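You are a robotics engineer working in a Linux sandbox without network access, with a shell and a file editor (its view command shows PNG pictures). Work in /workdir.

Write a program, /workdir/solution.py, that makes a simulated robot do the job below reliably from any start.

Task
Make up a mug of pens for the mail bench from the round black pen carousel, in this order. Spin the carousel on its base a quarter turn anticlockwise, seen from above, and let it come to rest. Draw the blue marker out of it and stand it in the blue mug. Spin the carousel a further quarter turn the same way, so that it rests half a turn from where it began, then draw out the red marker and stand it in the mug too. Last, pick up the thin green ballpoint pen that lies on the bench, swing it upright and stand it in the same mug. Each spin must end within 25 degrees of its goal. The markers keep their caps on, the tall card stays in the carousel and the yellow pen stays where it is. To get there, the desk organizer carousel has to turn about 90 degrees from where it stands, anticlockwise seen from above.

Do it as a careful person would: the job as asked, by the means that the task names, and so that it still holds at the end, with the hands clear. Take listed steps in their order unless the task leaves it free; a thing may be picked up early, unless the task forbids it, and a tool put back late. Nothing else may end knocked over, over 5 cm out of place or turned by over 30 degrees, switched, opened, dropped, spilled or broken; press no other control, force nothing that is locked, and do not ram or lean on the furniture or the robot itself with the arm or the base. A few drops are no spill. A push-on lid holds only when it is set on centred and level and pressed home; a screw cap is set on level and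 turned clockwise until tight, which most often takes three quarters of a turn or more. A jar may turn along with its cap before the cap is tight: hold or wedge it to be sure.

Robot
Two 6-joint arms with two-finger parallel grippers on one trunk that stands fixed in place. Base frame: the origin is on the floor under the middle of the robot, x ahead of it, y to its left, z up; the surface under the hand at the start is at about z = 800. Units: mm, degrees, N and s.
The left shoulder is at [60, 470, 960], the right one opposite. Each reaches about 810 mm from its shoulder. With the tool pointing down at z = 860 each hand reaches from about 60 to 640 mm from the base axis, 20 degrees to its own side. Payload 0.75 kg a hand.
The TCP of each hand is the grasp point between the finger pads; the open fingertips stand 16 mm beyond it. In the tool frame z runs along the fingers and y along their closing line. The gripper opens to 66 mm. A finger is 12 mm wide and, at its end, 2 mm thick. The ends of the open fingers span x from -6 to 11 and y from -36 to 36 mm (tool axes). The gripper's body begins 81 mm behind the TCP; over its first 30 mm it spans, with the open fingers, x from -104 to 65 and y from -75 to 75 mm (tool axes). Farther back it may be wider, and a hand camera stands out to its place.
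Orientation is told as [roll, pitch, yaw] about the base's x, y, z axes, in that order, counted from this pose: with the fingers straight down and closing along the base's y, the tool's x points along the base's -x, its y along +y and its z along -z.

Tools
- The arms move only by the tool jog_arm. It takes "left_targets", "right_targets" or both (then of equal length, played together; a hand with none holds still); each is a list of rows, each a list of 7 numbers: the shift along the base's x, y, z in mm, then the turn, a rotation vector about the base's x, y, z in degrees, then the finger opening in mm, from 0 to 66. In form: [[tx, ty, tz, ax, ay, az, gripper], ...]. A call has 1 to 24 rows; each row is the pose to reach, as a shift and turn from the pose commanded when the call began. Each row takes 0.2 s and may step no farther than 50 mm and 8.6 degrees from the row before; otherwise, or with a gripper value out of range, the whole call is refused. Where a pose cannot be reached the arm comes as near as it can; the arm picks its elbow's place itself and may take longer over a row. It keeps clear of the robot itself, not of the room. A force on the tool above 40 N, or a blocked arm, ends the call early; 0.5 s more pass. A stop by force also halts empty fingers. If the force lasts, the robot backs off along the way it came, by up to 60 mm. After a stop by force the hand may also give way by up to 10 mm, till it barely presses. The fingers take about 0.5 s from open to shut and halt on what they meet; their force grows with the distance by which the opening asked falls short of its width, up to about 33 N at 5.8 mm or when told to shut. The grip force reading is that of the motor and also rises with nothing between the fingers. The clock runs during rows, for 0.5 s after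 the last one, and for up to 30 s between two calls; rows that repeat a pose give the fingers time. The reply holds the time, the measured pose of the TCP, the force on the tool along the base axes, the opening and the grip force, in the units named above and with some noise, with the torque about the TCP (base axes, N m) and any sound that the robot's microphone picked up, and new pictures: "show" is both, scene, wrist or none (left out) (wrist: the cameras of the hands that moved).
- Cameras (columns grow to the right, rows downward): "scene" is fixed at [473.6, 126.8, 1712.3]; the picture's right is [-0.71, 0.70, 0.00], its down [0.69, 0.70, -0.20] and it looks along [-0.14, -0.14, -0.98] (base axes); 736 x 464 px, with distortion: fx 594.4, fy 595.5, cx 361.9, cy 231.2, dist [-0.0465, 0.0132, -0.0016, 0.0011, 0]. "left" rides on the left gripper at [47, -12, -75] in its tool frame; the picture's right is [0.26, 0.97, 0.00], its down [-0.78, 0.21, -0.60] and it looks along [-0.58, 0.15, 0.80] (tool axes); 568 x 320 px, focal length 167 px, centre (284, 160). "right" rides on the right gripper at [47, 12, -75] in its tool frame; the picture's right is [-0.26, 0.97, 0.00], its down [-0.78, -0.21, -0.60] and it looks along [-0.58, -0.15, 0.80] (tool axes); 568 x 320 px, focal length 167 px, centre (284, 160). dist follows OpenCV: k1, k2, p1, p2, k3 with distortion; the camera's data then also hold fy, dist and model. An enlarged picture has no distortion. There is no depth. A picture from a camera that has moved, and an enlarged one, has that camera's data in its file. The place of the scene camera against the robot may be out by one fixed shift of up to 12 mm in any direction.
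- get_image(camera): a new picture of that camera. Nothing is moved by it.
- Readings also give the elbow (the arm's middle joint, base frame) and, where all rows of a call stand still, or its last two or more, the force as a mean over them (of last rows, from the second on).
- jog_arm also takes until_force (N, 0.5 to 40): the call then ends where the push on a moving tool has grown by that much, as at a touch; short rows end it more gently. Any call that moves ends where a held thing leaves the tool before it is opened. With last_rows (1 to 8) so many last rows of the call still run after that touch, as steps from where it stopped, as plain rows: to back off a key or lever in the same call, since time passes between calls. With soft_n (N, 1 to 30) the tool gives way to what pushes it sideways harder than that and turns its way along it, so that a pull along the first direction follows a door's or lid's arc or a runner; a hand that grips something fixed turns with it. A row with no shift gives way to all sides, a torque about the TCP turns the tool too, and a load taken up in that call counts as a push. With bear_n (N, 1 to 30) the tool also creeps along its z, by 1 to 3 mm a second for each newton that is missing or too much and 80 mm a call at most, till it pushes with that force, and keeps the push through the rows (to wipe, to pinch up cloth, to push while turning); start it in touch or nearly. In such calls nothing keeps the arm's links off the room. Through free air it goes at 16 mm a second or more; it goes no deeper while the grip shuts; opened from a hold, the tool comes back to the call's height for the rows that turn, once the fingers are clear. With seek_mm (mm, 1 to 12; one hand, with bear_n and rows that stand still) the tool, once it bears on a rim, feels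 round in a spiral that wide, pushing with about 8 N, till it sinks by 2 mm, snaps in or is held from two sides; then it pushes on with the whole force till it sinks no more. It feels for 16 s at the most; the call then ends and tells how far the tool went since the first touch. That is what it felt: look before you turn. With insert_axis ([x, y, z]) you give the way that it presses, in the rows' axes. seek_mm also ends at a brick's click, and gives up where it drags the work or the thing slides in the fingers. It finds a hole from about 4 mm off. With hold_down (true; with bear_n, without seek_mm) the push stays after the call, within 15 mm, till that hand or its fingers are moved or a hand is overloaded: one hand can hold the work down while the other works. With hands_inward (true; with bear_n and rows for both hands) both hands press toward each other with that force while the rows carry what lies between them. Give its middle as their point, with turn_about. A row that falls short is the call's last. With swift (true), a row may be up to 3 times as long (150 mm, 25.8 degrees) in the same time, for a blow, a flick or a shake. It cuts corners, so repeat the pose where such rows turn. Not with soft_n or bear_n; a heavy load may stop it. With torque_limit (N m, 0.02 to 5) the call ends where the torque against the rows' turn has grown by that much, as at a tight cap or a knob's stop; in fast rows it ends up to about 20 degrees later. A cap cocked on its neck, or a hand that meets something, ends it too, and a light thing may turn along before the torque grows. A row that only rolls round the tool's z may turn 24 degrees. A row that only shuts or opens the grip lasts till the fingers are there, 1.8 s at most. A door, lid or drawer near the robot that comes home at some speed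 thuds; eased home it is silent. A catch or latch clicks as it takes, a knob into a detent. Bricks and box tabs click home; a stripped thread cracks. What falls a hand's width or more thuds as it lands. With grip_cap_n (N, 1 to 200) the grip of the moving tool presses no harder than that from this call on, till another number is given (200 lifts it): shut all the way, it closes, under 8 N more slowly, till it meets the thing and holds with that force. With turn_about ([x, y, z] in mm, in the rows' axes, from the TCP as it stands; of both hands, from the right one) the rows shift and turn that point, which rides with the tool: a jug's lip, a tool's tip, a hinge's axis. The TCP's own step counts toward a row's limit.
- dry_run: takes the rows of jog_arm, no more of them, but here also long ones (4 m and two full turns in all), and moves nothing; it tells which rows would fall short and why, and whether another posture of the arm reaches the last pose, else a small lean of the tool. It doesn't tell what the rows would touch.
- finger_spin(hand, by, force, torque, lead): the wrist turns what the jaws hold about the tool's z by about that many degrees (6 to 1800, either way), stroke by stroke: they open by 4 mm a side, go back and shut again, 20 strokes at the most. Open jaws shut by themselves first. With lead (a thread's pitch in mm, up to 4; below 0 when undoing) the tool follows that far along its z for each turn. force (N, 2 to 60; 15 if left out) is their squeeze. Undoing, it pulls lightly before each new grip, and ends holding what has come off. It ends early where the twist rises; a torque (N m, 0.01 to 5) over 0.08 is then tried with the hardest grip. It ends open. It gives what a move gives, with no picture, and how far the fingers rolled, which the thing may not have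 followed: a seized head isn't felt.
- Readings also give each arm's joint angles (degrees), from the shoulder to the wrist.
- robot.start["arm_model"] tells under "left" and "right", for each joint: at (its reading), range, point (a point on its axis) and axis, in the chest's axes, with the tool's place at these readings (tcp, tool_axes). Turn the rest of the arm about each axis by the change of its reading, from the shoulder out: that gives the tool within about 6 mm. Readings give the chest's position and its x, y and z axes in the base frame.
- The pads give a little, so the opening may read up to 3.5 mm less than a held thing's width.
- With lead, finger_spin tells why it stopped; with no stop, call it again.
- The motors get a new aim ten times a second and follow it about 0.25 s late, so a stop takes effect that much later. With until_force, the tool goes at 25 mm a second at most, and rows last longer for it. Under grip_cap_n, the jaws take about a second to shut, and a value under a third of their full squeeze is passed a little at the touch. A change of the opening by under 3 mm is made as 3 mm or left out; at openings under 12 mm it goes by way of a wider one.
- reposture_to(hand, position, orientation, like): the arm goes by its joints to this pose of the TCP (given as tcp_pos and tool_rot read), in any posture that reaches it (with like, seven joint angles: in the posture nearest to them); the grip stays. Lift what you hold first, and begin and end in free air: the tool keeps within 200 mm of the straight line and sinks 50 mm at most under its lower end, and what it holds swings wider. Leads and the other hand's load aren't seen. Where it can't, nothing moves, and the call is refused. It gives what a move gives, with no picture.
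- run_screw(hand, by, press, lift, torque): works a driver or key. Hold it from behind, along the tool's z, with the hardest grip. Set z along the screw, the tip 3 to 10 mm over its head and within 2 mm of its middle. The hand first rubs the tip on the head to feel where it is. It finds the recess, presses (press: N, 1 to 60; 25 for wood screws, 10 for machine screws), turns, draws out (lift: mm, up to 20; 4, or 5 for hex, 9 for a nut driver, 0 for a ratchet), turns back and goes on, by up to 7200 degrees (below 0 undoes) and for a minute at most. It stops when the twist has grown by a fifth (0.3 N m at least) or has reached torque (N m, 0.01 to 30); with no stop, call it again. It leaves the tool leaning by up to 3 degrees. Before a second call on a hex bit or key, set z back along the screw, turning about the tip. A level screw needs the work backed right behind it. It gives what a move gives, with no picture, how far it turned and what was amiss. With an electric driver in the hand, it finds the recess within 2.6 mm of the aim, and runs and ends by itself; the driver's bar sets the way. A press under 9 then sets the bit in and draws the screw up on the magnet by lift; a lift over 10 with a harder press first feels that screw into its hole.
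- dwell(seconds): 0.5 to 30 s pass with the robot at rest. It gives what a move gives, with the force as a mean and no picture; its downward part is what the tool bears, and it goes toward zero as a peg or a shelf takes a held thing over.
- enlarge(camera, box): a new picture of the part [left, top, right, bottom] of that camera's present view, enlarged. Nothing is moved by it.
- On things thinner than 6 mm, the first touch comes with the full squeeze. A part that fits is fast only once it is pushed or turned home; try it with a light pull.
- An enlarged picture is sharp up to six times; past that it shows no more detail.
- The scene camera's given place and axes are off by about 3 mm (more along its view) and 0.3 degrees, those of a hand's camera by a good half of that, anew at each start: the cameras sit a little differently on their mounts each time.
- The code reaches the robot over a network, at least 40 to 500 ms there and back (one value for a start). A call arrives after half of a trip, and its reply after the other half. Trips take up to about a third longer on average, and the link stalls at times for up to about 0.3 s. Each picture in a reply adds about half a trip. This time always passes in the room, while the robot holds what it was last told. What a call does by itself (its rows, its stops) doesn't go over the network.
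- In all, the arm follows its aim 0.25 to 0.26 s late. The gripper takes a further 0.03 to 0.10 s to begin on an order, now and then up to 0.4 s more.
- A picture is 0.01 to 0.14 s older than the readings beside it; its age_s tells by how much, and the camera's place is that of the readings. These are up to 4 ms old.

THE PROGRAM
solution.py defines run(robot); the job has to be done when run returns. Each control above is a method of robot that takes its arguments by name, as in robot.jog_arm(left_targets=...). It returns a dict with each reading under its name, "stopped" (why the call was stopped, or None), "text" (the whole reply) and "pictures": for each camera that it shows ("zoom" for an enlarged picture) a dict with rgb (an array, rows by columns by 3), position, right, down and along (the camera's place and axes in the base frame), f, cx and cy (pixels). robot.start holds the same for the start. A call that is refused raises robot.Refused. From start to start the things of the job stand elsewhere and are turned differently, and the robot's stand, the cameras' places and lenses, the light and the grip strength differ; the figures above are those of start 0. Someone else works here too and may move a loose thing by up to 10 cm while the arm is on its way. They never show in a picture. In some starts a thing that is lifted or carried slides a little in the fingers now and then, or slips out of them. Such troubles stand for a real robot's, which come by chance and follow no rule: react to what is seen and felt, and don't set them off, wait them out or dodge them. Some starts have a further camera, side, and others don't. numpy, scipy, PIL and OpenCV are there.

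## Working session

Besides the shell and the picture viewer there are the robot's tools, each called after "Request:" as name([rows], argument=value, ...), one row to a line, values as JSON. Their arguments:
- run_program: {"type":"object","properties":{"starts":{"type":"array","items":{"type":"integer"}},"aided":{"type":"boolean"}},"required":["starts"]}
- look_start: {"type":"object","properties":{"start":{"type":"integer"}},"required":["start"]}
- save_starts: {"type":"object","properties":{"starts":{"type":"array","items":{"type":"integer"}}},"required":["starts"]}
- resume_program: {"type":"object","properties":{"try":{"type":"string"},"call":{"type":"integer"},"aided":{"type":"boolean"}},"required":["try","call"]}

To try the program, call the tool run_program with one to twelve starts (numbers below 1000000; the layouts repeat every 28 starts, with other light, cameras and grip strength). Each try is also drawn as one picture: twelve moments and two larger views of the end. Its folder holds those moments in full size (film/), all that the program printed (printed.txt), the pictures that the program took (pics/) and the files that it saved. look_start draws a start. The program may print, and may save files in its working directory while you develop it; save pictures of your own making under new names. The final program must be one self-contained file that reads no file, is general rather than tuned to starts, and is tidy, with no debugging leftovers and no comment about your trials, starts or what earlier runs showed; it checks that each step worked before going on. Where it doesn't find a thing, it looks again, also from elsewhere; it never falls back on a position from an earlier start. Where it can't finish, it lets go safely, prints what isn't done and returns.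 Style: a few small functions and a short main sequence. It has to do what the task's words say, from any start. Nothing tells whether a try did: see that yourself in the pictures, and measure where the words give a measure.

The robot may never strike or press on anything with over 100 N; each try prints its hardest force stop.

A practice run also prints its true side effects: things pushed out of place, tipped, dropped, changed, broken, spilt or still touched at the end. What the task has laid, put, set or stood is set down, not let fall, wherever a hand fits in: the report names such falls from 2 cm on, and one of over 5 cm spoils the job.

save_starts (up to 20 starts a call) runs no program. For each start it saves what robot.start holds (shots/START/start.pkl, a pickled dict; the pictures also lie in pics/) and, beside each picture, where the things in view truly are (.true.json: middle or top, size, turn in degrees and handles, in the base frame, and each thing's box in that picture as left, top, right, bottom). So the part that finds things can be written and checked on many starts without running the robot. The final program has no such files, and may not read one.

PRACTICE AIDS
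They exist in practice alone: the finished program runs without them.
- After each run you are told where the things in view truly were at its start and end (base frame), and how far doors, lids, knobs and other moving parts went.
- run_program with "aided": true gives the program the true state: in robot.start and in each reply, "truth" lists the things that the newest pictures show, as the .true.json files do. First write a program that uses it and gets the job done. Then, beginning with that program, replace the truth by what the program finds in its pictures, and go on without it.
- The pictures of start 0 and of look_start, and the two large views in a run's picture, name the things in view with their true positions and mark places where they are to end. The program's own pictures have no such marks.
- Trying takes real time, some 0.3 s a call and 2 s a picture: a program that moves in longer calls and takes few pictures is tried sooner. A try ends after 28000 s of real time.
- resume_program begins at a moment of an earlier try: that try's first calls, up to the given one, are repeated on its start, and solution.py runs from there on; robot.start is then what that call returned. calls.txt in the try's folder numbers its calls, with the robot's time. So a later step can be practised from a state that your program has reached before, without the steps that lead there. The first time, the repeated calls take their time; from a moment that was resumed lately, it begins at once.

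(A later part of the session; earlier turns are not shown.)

View /workdir/runs/022_start272159/film.png

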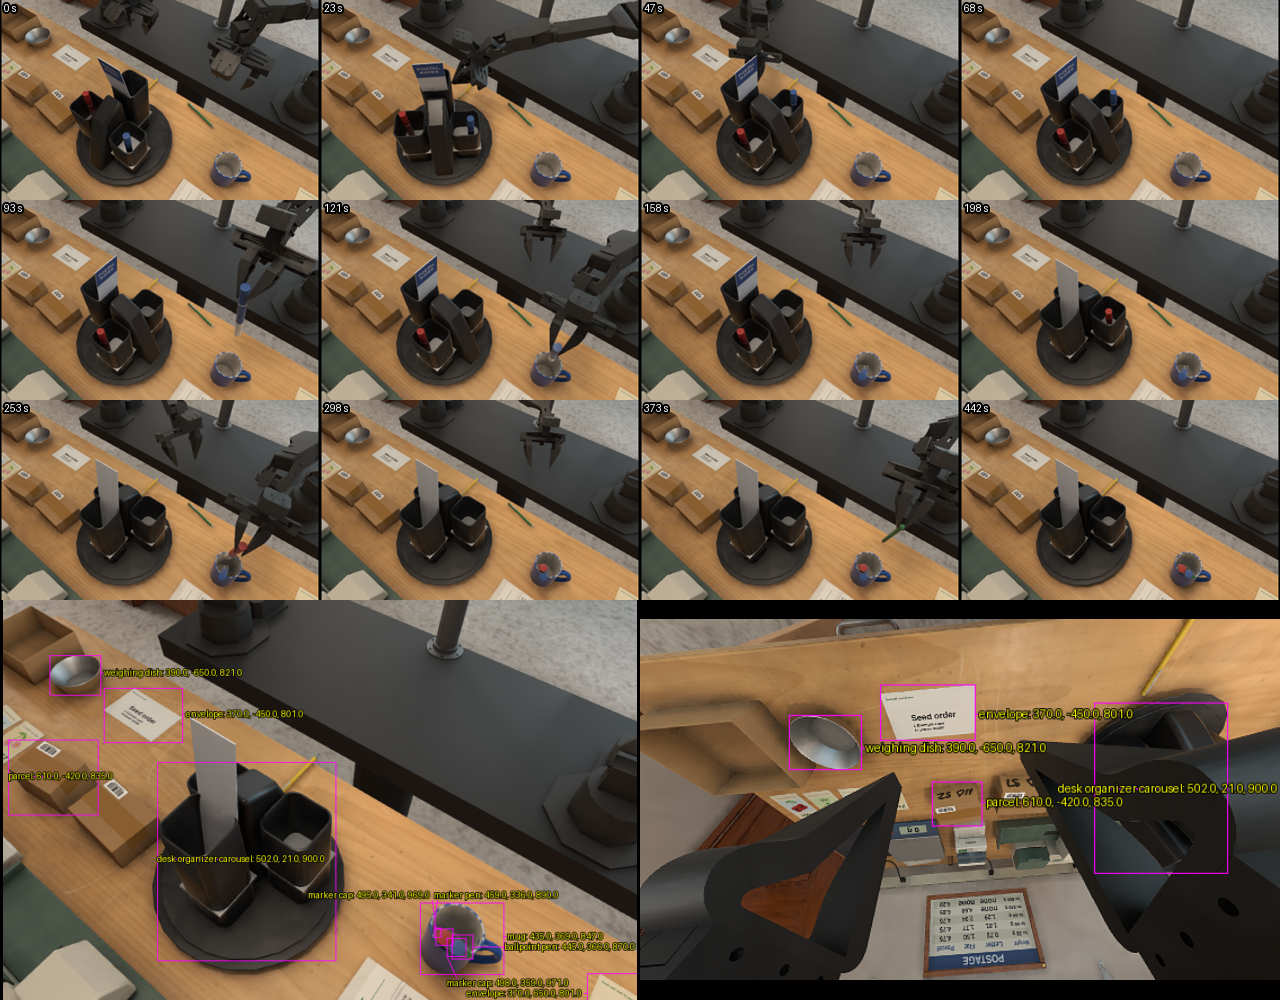

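Request:
run_program(starts=[387645,245109,400751,739361,234780,171198,165384,433939,966942])

```text
start 387645: the program ran to its end; ended at 372 s after 241 calls; force stops 0; side effects: none; picture: runs/023_start387645/film.png
truly, at the start (base frame, mm): desk organizer carousel middle [558.0, 19.0, 900.0], turned to 0.0 degrees (shut 0.0, open 360.0); marker pen middle [590.0, 110.0, 914.0], turned 180.0 degrees; marker pen middle [560.0, -70.0, 914.0], turned 180.0 degrees; ballpoint pen middle [293.0, 195.0, 805.0], turned -86.0 degrees; weighing dish middle [390.0, -650.0, 821.0], turned 90.0 degrees; open mailing carton middle [390.0, -830.0, 835.0], turned -90.0 degrees; rate chart middle [499.0, 20.0, 999.0], turned 90.0 degrees; envelope middle [370.0, -450.0, 801.0], turned 90.0 degrees; mug middle [421.0, 268.0, 847.0], turned -142.0 degrees; seed packet middle [600.0, -700.0, 801.0], turned -94.0 degrees; seed packet middle [600.0, -610.0, 801.0], turned -90.0 degrees; marker cap middle [590.0, 110.0, 1001.0], turned 180.0 degrees; seed packet middle [600.0, -790.0, 801.0], turned -86.0 degrees; seed packet middle [600.0, -880.0, 801.0], turned -86.0 degrees; parcel middle [610.0, -420.0, 835.0], turned -84.0 degrees; marker cap middle [560.0, -70.0, 1001.0], turned 180.0 degrees
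truly, at the end (base frame, mm): desk organizer carousel middle [502.0, 20.0, 900.0], turned to 181.7 degrees (shut 0.0, open 360.0); marker pen middle [455.0, 276.0, 886.0], turned -37.0 degrees; marker pen middle [451.0, 260.0, 890.0], turned 74.0 degrees; ballpoint pen middle [432.0, 296.0, 877.0], turned 88.0 degrees; envelope middle [370.0, -450.0, 801.0], turned 90.0 degrees; marker cap middle [487.0, 256.0, 970.0], turned 74.0 degrees; marker cap middle [500.0, 268.0, 960.0], turned -37.0 degrees; envelope middle [370.0, 650.0, 801.0], turned 90.0 degrees; mug middle [421.0, 268.0, 847.0], turned -142.0 degrees; weighing dish middle [390.0, -650.0, 821.0], turned 90.0 degrees; parcel middle [610.0, -420.0, 835.0], turned -84.0 degrees
truly, parts that move: desk organizer carousel turns from 0 (shut) to 360 (open) degrees: 0 at the start, 0 to 181.7 on the way, 181.7 at the end; postal scale tare key slides from 0 (shut) to 3 (open) mm: -0 at the start, -0 to -0 on the way, -0 at the end; mail bench middle drawer slides from 0 (shut) to 357 (open) mm: 0 at the start, 0 to 0 on the way, 0 at the end; postage meter clear key slides from 0 (shut) to 3 (open) mm: -0 at the start, -0 to -0 on the way, -0 at the end; postage meter zero key slides from 0 (shut) to 3 (open) mm: -0 at the start, -0 to -0 on the way, -0 at the end; postage meter ink cover turns from 0 (shut) to 100 (open) degrees: -0 at the start, -0 to -0 on the way, -0 at the end; postage meter start key slides from 0 (shut) to 3 (open) mm: -0 at the start, -0 to -0 on the way, -0 at the end; mail bench left drawer slides from 0 (shut) to 357 (open) mm: 0 at the start, 0 to 0 on the way, 0 at the end
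The carousel rests 88 degrees round from where it began.
The blue marker stands in the mug.
The carousel rests 181 degrees round from where it began.
The red marker stands in the mug.
The green pen stands in the mug.
The carousel rests 187 degrees round from where it began.
The job is done.

start 245109: the program ran to its end; ended at 464 s after 250 calls; force stops 0; side effects: none; picture: runs/023_start245109/film.png
truly, at the start (base frame, mm): desk organizer carousel middle [608.0, 19.0, 900.0], turned to 0.0 degrees (shut 0.0, open 360.0); marker pen middle [640.0, 110.0, 914.0], turned 180.0 degrees; mug top [454.0, 294.0, 807.0], turned 72.0 degrees; marker pen middle [610.0, -70.0, 914.0], turned 180.0 degrees; ballpoint pen middle [338.0, 137.0, 805.0], turned -60.0 degrees; ballpoint pen middle [347.0, -55.0, 805.0], turned -180.0 degrees; rate chart middle [549.0, 20.0, 999.0], turned 90.0 degrees; mug middle [460.0, 311.0, 847.0], turned 72.0 degrees; marker cap middle [610.0, -70.0, 1001.0], turned 180.0 degrees; marker cap middle [640.0, 110.0, 1001.0], turned 180.0 degrees; desk organizer middle [580.0, 20.0, 810.0], turned 90.0 degrees
truly, at the end (base frame, mm): desk organizer carousel middle [552.0, 22.0, 900.0], turned to 177.0 degrees (shut 0.0, open 360.0); marker pen middle [474.0, 296.0, 886.0], turned -36.0 degrees; mug top [454.0, 294.0, 807.0], turned 72.0 degrees; marker pen middle [474.0, 279.0, 890.0], turned 51.0 degrees; ballpoint pen middle [440.0, 305.0, 877.0], turned -91.0 degrees; envelope middle [420.0, -450.0, 801.0], turned 90.0 degrees; marker cap middle [519.0, 299.0, 960.0], turned -36.0 degrees; marker cap middle [512.0, 282.0, 967.0], turned 51.0 degrees; mug middle [460.0, 311.0, 847.0], turned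 72.0 degrees; envelope middle [420.0, 650.0, 801.0], turned 90.0 degrees; weighing dish middle [440.0, -650.0, 821.0], turned 90.0 degrees
truly, parts that move: desk organizer carousel turns from 0 (shut) to 360 (open) degrees: 0 at the start, 0 to 177 on the way, 177 at the end; mail bench middle drawer slides from 0 (shut) to 357 (open) mm: 0 at the start, 0 to 0 on the way, 0 at the end; postage meter ink cover turns from 0 (shut) to 100 (open) degrees: -0 at the start, -0 to -0 on the way, -0 at the end; postage meter start key slides from 0 (shut) to 3 (open) mm: -0 at the start, -0 to -0 on the way, -0 at the end; postage meter zero key slides from 0 (shut) to 3 (open) mm: -0 at the start, -0 to -0 on the way, -0 at the end; mail bench left drawer slides from 0 (shut) to 357 (open) mm: 0 at the start, 0 to 0 on the way, 0 at the end
The carousel rests 90 degrees round from where it began.
The blue marker stands in the mug.
The carousel rests 178 degrees round from where it began.
The red marker stands in the mug.
The green pen stands in the mug.
The carousel rests 178 degrees round from where it began.
The job is done.

start 400751: the program ran to its end; ended at 351 s after 234 calls; force stops 0; side effects: none; picture: runs/023_start400751/film.png
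truly, at the start (base frame, mm): desk organizer carousel middle [558.0, -81.0, 900.0], turned to 0.0 degrees (shut 0.0, open 360.0); marker pen middle [590.0, 10.0, 914.0], turned 180.0 degrees; mug top [450.0, 130.0, 807.0], turned 90.0 degrees; marker pen middle [560.0, -170.0, 914.0], turned 180.0 degrees; ballpoint pen middle [331.0, 165.0, 805.0], turned 131.0 degrees; rate chart middle [499.0, -80.0, 999.0], turned 90.0 degrees; ballpoint pen middle [297.0, -155.0, 805.0], turned -180.0 degrees; marker cap middle [560.0, -170.0, 1001.0], turned 180.0 degrees; mug middle [450.0, 148.0, 847.0], turned 90.0 degrees; marker cap middle [590.0, 10.0, 1001.0], turned 180.0 degrees; desk organizer middle [530.0, -80.0, 810.0], turned 90.0 degrees; clipped report middle [590.0, 260.0, 801.0], turned -180.0 degrees; parcel middle [600.0, -340.0, 830.0], turned -94.0 degrees
truly, at the end (base frame, mm): desk organizer carousel middle [502.0, -79.0, 900.0], turned to 180.1 degrees (shut 0.0, open 360.0); marker pen middle [474.0, 136.0, 891.0], turned -58.0 degrees; mug top [450.0, 130.0, 807.0], turned 90.0 degrees; marker pen middle [469.0, 119.0, 888.0], turned 59.0 degrees; ballpoint pen middle [451.0, 135.0, 873.0], turned -2.0 degrees; envelope middle [370.0, -550.0, 801.0], turned 90.0 degrees; envelope middle [370.0, 550.0, 801.0], turned 90.0 degrees; ballpoint pen middle [297.0, -155.0, 805.0], turned -180.0 degrees; parcel middle [600.0, -340.0, 830.0], turned -94.0 degrees; rate chart middle [562.0, -80.0, 999.0], turned -90.0 degrees
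truly, parts that move: desk organizer carousel turns from 0 (shut) to 360 (open) degrees: 0 at the start, 0 to 180.1 on the way, 180.1 at the end; postage meter clear key slides from 0 (shut) to 3 (open) mm: -0 at the start, -0 to -0 on the way, -0 at the end; postage meter zero key slides from 0 (shut) to 3 (open) mm: -0 at the start, -0 to -0 on the way, -0 at the end; postage meter start key slides from 0 (shut) to 3 (open) mm: -0 at the start, -0 to -0 on the way, -0 at the end; postage meter ink cover turns from 0 (shut) to 100 (open) degrees: -0 at the start, -0 to -0 on the way, -0 at the end
The carousel rests 93 degrees round from where it began.
The blue marker stands in the mug.
The carousel rests 183 degrees round from where it began.
The red marker stands in the mug.
The green pen stands in the mug.
The carousel rests 179 degrees round from where it began.
The job is done.

start 739361: the program ran to its end; ended at 382 s after 245 calls; force stops 0; side effects: none; picture: runs/023_start739361/film.png
truly, at the start (base frame, mm): desk organizer carousel middle [558.0, -31.0, 900.0], turned to 0.0 degrees (shut 0.0, open 360.0); marker pen middle [590.0, 60.0, 914.0], turned 180.0 degrees; mug top [405.0, 208.0, 807.0], turned -179.0 degrees; marker pen middle [560.0, -120.0, 914.0], turned 180.0 degrees; ballpoint pen middle [291.0, 96.0, 805.0], turned 49.0 degrees; rate chart middle [499.0, -30.0, 999.0], turned 90.0 degrees; marker cap middle [560.0, -120.0, 1001.0], turned 180.0 degrees; ballpoint pen middle [297.0, -105.0, 805.0], turned -180.0 degrees; mug middle [387.0, 208.0, 847.0], turned -179.0 degrees; marker cap middle [590.0, 60.0, 1001.0], turned 180.0 degrees; desk organizer middle [530.0, -30.0, 810.0], turned 90.0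 degrees; parcel middle [600.0, -290.0, 830.0], turned -94.0 degrees; mail bench middle drawer middle [441.0, 0.0, 675.0], slid to 0.0 (shut 0.0, open 357.0); clipped report middle [590.0, 310.0, 801.0], turned -180.0 degrees
truly, at the end (base frame, mm): desk organizer carousel middle [502.0, -29.0, 900.0], turned to 178.8 degrees (shut 0.0, open 360.0); marker pen middle [426.0, 210.0, 886.0], turned -21.0 degrees; mug top [405.0, 208.0, 807.0], turned -179.0 degrees; marker pen middle [422.0, 193.0, 888.0], turned 75.0 degrees; ballpoint pen middle [398.0, 230.0, 877.0], turned 93.0 degrees; envelope middle [370.0, -500.0, 801.0], turned 90.0 degrees; envelope middle [370.0, 600.0, 801.0], turned 90.0 degrees; marker cap middle [471.0, 205.0, 961.0], turned -21.0 degrees; marker cap middle [463.0, 188.0, 965.0], turned 75.0 degrees; mug middle [387.0, 208.0, 847.0], turned -179.0 degrees; ballpoint pen middle [297.0, -105.0, 805.0], turned -180.0 degrees; weighing dish middle [390.0, -700.0, 821.0], turned 90.0 degrees
truly, parts that move: desk organizer carousel turns from 0 (shut) to 360 (open) degrees: 0 at the start, 0 to 178.8 on the way, 178.8 at the end; mail bench middle drawer slides from 0 (shut) to 357 (open) mm: 0 at the start, 0 to 0 on the way, 0 at the end; postage meter zero key slides from 0 (shut) to 3 (open) mm: -0 at the start, -0 to -0 on the way, -0 at the end; postage meter ink cover turns from 0 (shut) to 100 (open) degrees: -0 at the start, -0 to -0 on the way, -0 at the end; postage meter start key slides from 0 (shut) to 3 (open) mm: -0 at the start, -0 to -0 on the way, -0 at the end; postage meter clear key slides from 0 (shut) to 3 (open) mm: -0 at the start, -0 to -0 on the way, -0 at the end
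The carousel rests 83 degrees round from where it began.
The blue marker stands in the mug.
The carousel rests 177 degrees round from where it began.
The red marker stands in the mug.
The green pen stands in the mug.
The carousel rests 180 degrees round from where it began.
The job is done.

start 234780: the program ran to its end; ended at 461 s after 250 calls; force stops 0; side effects: none; picture: runs/023_start234780/film.png
truly, at the start (base frame, mm): desk organizer carousel middle [558.0, -31.0, 900.0], turned to 0.0 degrees (shut 0.0, open 360.0); marker pen middle [590.0, 60.0, 914.0], turned 180.0 degrees; mug top [393.0, 208.0, 807.0], turned -16.0 degrees; marker pen middle [560.0, -120.0, 914.0], turned 180.0 degrees; ballpoint pen middle [315.0, 113.0, 805.0], turned 91.0 degrees; ballpoint pen middle [297.0, -105.0, 805.0], turned -180.0 degrees; rate chart middle [499.0, -30.0, 999.0], turned 90.0 degrees; marker cap middle [560.0, -120.0, 1001.0], turned 180.0 degrees; mug middle [410.0, 203.0, 847.0], turned -16.0 degrees; desk organizer middle [530.0, -30.0, 810.0], turned 90.0 degrees; marker cap middle [590.0, 60.0, 1001.0], turned 180.0 degrees; parcel middle [600.0, -290.0, 830.0], turned -94.0 degrees; mail bench middle drawer middle [441.0, 0.0, 675.0], slid to 0.0 (shut 0.0, open 357.0); envelope middle [370.0, -500.0, 801.0], turned 90.0 degrees; clipped report middle [590.0, 310.0, 801.0], turned -180.0 degrees
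truly, at the end (base frame, mm): desk organizer carousel middle [502.0, -27.0, 900.0], turned to 174.5 degrees (shut 0.0, open 360.0); marker pen middle [413.0, 208.0, 886.0], turned -64.0 degrees; mug top [393.0, 208.0, 807.0], turned -16.0 degrees; marker pen middle [411.0, 191.0, 889.0], turned 33.0 degrees; ballpoint pen middle [387.0, 224.0, 877.0], turned 178.0 degrees; envelope middle [370.0, -500.0, 801.0], turned 90.0 degrees; envelope middle [370.0, 600.0, 801.0], turned 90.0 degrees; marker cap middle [459.0, 205.0, 960.0], turned -64.0 degrees; marker cap middle [450.0, 189.0, 967.0], turned 33.0 degrees; mug middle [410.0, 203.0, 847.0], turned -16.0 degrees; ballpoint pen middle [297.0, -105.0, 805.0], turned -180.0 degrees; weighing dish middle [390.0, -700.0, 821.0], turned 90.0 degrees
truly, parts that move: desk organizer carousel turns from 0 (shut) to 360 (open) degrees: 0 at the start, 0 to 174.5 on the way, 174.5 at the end; mail bench middle drawer slides from 0 (shut) to 357 (open) mm: 0 at the start, 0 to 0 on the way, 0 at the end; postage meter ink cover turns from 0 (shut) to 100 (open) degrees: -0 at the start, -0 to -0 on the way, -0 at the end; postage meter start key slides from 0 (shut) to 3 (open) mm: -0 at the start, -0 to -0 on the way, -0 at the end; postage meter zero key slides from 0 (shut) to 3 (open) mm: -0 at the start, -0 to -0 on the way, -0 at the end; postage meter clear key slides from 0 (shut) to 3 (open) mm: -0 at the start, -0 to -0 on the way, -0 at the end
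The carousel rests 90 degrees round from where it began.
The blue marker stands in the mug.
The carousel rests 176 degrees round from where it began.
The red marker stands in the mug.
The green pen stands in the mug.
The carousel rests 172 degrees round from where it began.
The job is done.

start 171198: the program ran to its end; ended at 443 s after 265 calls; force stops 0; side effects: none; picture: runs/023_start171198/film.png
truly, at the start (base frame, mm): desk organizer carousel middle [558.0, 19.0, 900.0], turned to 0.0 degrees (shut 0.0, open 360.0); marker pen middle [590.0, 110.0, 914.0], turned 180.0 degrees; mug top [438.0, 286.0, 807.0], turned -78.0 degrees; marker pen middle [560.0, -70.0, 914.0], turned 180.0 degrees; ballpoint pen middle [292.0, 258.0, 805.0], turned 98.0 degrees; rate chart middle [499.0, 20.0, 999.0], turned 90.0 degrees; ballpoint pen middle [297.0, -55.0, 805.0], turned -180.0 degrees; marker cap middle [560.0, -70.0, 1001.0], turned 180.0 degrees; mug middle [442.0, 268.0, 847.0], turned -78.0 degrees; marker cap middle [590.0, 110.0, 1001.0], turned 180.0 degrees; desk organizer middle [530.0, 20.0, 810.0], turned 90.0 degrees; parcel middle [600.0, -240.0, 830.0], turned -94.0 degrees
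truly, at the end (base frame, mm): desk organizer carousel middle [502.0, 19.0, 900.0], turned to 184.6 degrees (shut 0.0, open 360.0); marker pen middle [458.0, 296.0, 888.0], turned -2.0 degrees; mug top [438.0, 286.0, 807.0], turned -78.0 degrees; marker pen middle [457.0, 278.0, 887.0], turned 94.0 degrees; ballpoint pen middle [429.0, 266.0, 877.0], turned 38.0 degrees; envelope middle [370.0, -450.0, 801.0], turned 90.0 degrees; marker cap middle [501.0, 293.0, 964.0], turned -2.0 degrees; marker cap middle [502.0, 274.0, 962.0], turned 94.0 degrees; envelope middle [370.0, 650.0, 801.0], turned 90.0 degrees; mug middle [442.0, 269.0, 847.0], turned -78.0 degrees; weighing dish middle [390.0, -650.0, 821.0], turned 90.0 degrees; parcel middle [610.0, -420.0, 835.0], turned -84.0 degrees
truly, parts that move: desk organizer carousel turns from 0 (shut) to 360 (open) degrees: 0 at the start, 0 to 185.6 on the way, 184.6 at the end; mail bench middle drawer slides from 0 (shut) to 357 (open) mm: 0 at the start, 0 to 0 on the way, 0 at the end; postage meter clear key slides from 0 (shut) to 3 (open) mm: -0 at the start, -0 to -0 on the way, -0 at the end; postage meter zero key slides from 0 (shut) to 3 (open) mm: -0 at the start, -0 to -0 on the way, -0 at the end; postage meter ink cover turns from 0 (shut) to 100 (open) degrees: -0 at the start, -0 to -0 on the way, -0 at the end; postage meter start key slides from 0 (shut) to 3 (open) mm: -0 at the start, -0 to -0 on the way, -0 at the end
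The carousel rests 91 degrees round from where it began.
The blue marker stands in the mug.
The carousel rests 183 degrees round from where it began.
The red marker stands in the mug.
The green pen stands in the mug.
The carousel rests 192 degrees round from where it began.
The job is done.

start 165384: the program ran to its end; ended at 421 s after 252 calls; force stops 0; side effects: none; picture: runs/023_start165384/film.png
truly, at the start (base frame, mm): desk organizer carousel middle [608.0, 19.0, 900.0], turned to 0.0 degrees (shut 0.0, open 360.0); marker pen middle [640.0, 110.0, 914.0], turned 180.0 degrees; mug top [421.0, 337.0, 807.0], turned 79.0 degrees; marker pen middle [610.0, -70.0, 914.0], turned 180.0 degrees; ballpoint pen middle [373.0, 245.0, 805.0], turned -167.0 degrees; ballpoint pen middle [347.0, -55.0, 805.0], turned -180.0 degrees; rate chart middle [549.0, 20.0, 999.0], turned 90.0 degrees; marker cap middle [610.0, -70.0, 1001.0], turned 180.0 degrees; desk organizer middle [580.0, 20.0, 810.0], turned 90.0 degrees; mug middle [424.0, 355.0, 847.0], turned 79.0 degrees; marker cap middle [640.0, 110.0, 1001.0], turned 180.0 degrees; parcel middle [650.0, -240.0, 830.0], turned -94.0 degrees; mail bench middle drawer middle [491.0, 50.0, 675.0], slid to 0.0 (shut 0.0, open 357.0); envelope middle [420.0, -450.0, 801.0], turned 90.0 degrees
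truly, at the end (base frame, mm): desk organizer carousel middle [552.0, 21.0, 900.0], turned to 179.3 degrees (shut 0.0, open 360.0); marker pen middle [446.0, 339.0, 892.0], turned -74.0 degrees; mug top [421.0, 337.0, 807.0], turned 79.0 degrees; marker pen middle [440.0, 322.0, 890.0], turned 76.0 degrees; ballpoint pen middle [429.0, 348.0, 869.0], turned 17.0 degrees; marker cap middle [477.0, 347.0, 973.0], turned -74.0 degrees; marker cap middle [477.0, 325.0, 969.0], turned 76.0 degrees; envelope middle [420.0, -450.0, 801.0], turned 90.0 degrees; mug middle [424.0, 355.0, 847.0], turned 79.0 degrees; envelope middle [420.0, 650.0, 801.0], turned 90.0 degrees; weighing dish middle [440.0, -650.0, 821.0], turned 90.0 degrees
truly, parts that move: desk organizer carousel turns from 0 (shut) to 360 (open) degrees: 0 at the start, 0 to 179.3 on the way, 179.3 at the end; mail bench middle drawer slides from 0 (shut) to 357 (open) mm: 0 at the start, 0 to 0 on the way, 0 at the end; postage meter ink cover turns from 0 (shut) to 100 (open) degrees: -0 at the start, -0 to -0 on the way, -0 at the end; postage meter start key slides from 0 (shut) to 3 (open) mm: -0 at the start, -0 to -0 on the way, -0 at the end; postage meter zero key slides from 0 (shut) to 3 (open) mm: -0 at the start, -0 to -0 on the way, -0 at the end; mail bench left drawer slides from 0 (shut) to 357 (open) mm: 0 at the start, 0 to 0 on the way, 0 at the end
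The carousel rests 92 degrees round from where it began.
The blue marker stands in the mug.
The carousel rests 184 degrees round from where it began.
The red marker stands in the mug.
The green pen stands in the mug.
The carousel rests 175 degrees round from where it began.
The job is done.

start 433939: the program ran to its end; ended at 374 s after 249 calls; force stops 0; side effects: none; picture: runs/023_start433939/film.png
truly, at the start (base frame, mm): desk organizer carousel middle [558.0, -31.0, 900.0], turned to 0.0 degrees (shut 0.0, open 360.0); marker pen middle [590.0, 60.0, 914.0], turned 180.0 degrees; mug top [431.0, 235.0, 807.0], turned -1.0 degrees; marker pen middle [560.0, -120.0, 914.0], turned 180.0 degrees; ballpoint pen middle [363.0, 236.0, 805.0], turned 93.0 degrees; rate chart middle [499.0, -30.0, 999.0], turned 90.0 degrees; ballpoint pen middle [297.0, -105.0, 805.0], turned -180.0 degrees; marker cap middle [560.0, -120.0, 1001.0], turned 180.0 degrees; desk organizer middle [530.0, -30.0, 810.0], turned 90.0 degrees; marker cap middle [590.0, 60.0, 1001.0], turned 180.0 degrees; mug middle [449.0, 235.0, 847.0], turned -1.0 degrees; parcel middle [600.0, -290.0, 830.0], turned -94.0 degrees; mail bench middle drawer middle [441.0, 0.0, 675.0], slid to 0.0 (shut 0.0, open 357.0); envelope middle [370.0, -500.0, 801.0], turned 90.0 degrees
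truly, at the end (base frame, mm): desk organizer carousel middle [502.0, -29.0, 900.0], turned to 180.4 degrees (shut 0.0, open 360.0); marker pen middle [456.0, 235.0, 891.0], turned -31.0 degrees; mug top [431.0, 235.0, 807.0], turned -1.0 degrees; marker pen middle [449.0, 219.0, 890.0], turned 59.0 degrees; ballpoint pen middle [440.0, 247.0, 870.0], turned 10.0 degrees; envelope middle [370.0, -500.0, 801.0], turned 90.0 degrees; envelope middle [370.0, 600.0, 801.0], turned 90.0 degrees; marker cap middle [490.0, 239.0, 971.0], turned -31.0 degrees; marker cap middle [486.0, 220.0, 969.0], turned 59.0 degrees; mug middle [449.0, 235.0, 847.0], turned -1.0 degrees; ballpoint pen middle [297.0, -105.0, 805.0], turned -180.0 degrees; weighing dish middle [390.0, -700.0, 821.0], turned 90.0 degrees; parcel middle [610.0, -470.0, 835.0], turned -84.0 degrees
truly, parts that move: desk organizer carousel turns from 0 (shut) to 360 (open) degrees: 0 at the start, 0 to 180.4 on the way, 180.4 at the end; mail bench middle drawer slides from 0 (shut) to 357 (open) mm: 0 at the start, 0 to 0 on the way, 0 at the end; postage meter clear key slides from 0 (shut) to 3 (open) mm: -0 at the start, -0 to -0 on the way, -0 at the end; postage meter zero key slides from 0 (shut) to 3 (open) mm: -0 at the start, -0 to -0 on the way, -0 at the end; postage meter ink cover turns from 0 (shut) to 100 (open) degrees: -0 at the start, -0 to -0 on the way, -0 at the end; postage meter start key slides from 0 (shut) to 3 (open) mm: -0 at the start, -0 to -0 on the way, -0 at the end; mail bench left drawer slides from 0 (shut) to 357 (open) mm: 0 at the start, 0 to 0 on the way, 0 at the end
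The carousel rests 88 degrees round from where it began.
The blue marker stands in the mug.
The carousel rests 182 degrees round from where it began.
The red marker stands in the mug.
The green pen stands in the mug.
The carousel rests 183 degrees round from where it began.
The job is done.

start 966942: the program ran to its end; ended at 386 s after 252 calls; force stops 0; side effects: none; picture: runs/023_start966942/film.png
truly, at the start (base frame, mm): desk organizer carousel middle [608.0, -31.0, 900.0], turned to 0.0 degrees (shut 0.0, open 360.0); marker pen middle [640.0, 60.0, 914.0], turned 180.0 degrees; mug top [505.0, 286.0, 807.0], turned 163.0 degrees; marker pen middle [610.0, -120.0, 914.0], turned 180.0 degrees; ballpoint pen middle [330.0, 144.0, 805.0], turned 105.0 degrees; ballpoint pen middle [347.0, -105.0, 805.0], turned -180.0 degrees; rate chart middle [549.0, -30.0, 999.0], turned 90.0 degrees; mug middle [488.0, 291.0, 847.0], turned 163.0 degrees; marker cap middle [640.0, 60.0, 1001.0], turned 180.0 degrees; marker cap middle [610.0, -120.0, 1001.0], turned 180.0 degrees; desk organizer middle [580.0, -30.0, 810.0], turned 90.0 degrees; mail bench middle drawer middle [491.0, 0.0, 675.0], slid to 0.0 (shut 0.0, open 357.0); clipped report middle [640.0, 310.0, 801.0], turned -180.0 degrees
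truly, at the end (base frame, mm): desk organizer carousel middle [552.0, -29.0, 900.0], turned to 179.7 degrees (shut 0.0, open 360.0); marker pen middle [525.0, 288.0, 886.0], turned -41.0 degrees; mug top [505.0, 289.0, 807.0], turned 165.0 degrees; marker pen middle [521.0, 271.0, 890.0], turned 17.0 degrees; ballpoint pen middle [523.0, 306.0, 875.0], turned -25.0 degrees; envelope middle [420.0, -500.0, 801.0], turned 90.0 degrees; envelope middle [420.0, 600.0, 801.0], turned 90.0 degrees; marker cap middle [560.0, 266.0, 968.0], turned 17.0 degrees; marker cap middle [570.0, 282.0, 960.0], turned -41.0 degrees; mug middle [487.0, 293.0, 847.0], turned 165.0 degrees; ballpoint pen middle [347.0, -105.0, 805.0], turned -180.0 degrees
truly, parts that move: desk organizer carousel turns from 0 (shut) to 360 (open) degrees: 0 at the start, 0 to 179.7 on the way, 179.7 at the end; mail bench middle drawer slides from 0 (shut) to 357 (open) mm: 0 at the start, 0 to 0 on the way, 0 at the end; postage meter clear key slides from 0 (shut) to 3 (open) mm: -0 at the start, -0 to -0 on the way, -0 at the end; postage meter zero key slides from 0 (shut) to 3 (open) mm: -0 at the start, -0 to -0 on the way, -0 at the end; postage meter ink cover turns from 0 (shut) to 100 (open) degrees: -0 at the start, -0 to -0 on the way, -0 at the end; postage meter start key slides from 0 (shut) to 3 (open) mm: -0 at the start, -0 to -0 on the way, -0 at the end; mail bench left drawer slides from 0 (shut) to 357 (open) mm: 0 at the start, 0 to 0 on the way, 0 at the end
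The carousel rests 86 degrees round from where it began.
The blue marker stands in the mug.
The carousel rests 181 degrees round from where it began.
The red marker stands in the mug.
The green pen stands in the mug.
The carousel rests 185 degrees round from where it began.
The job is done.
```

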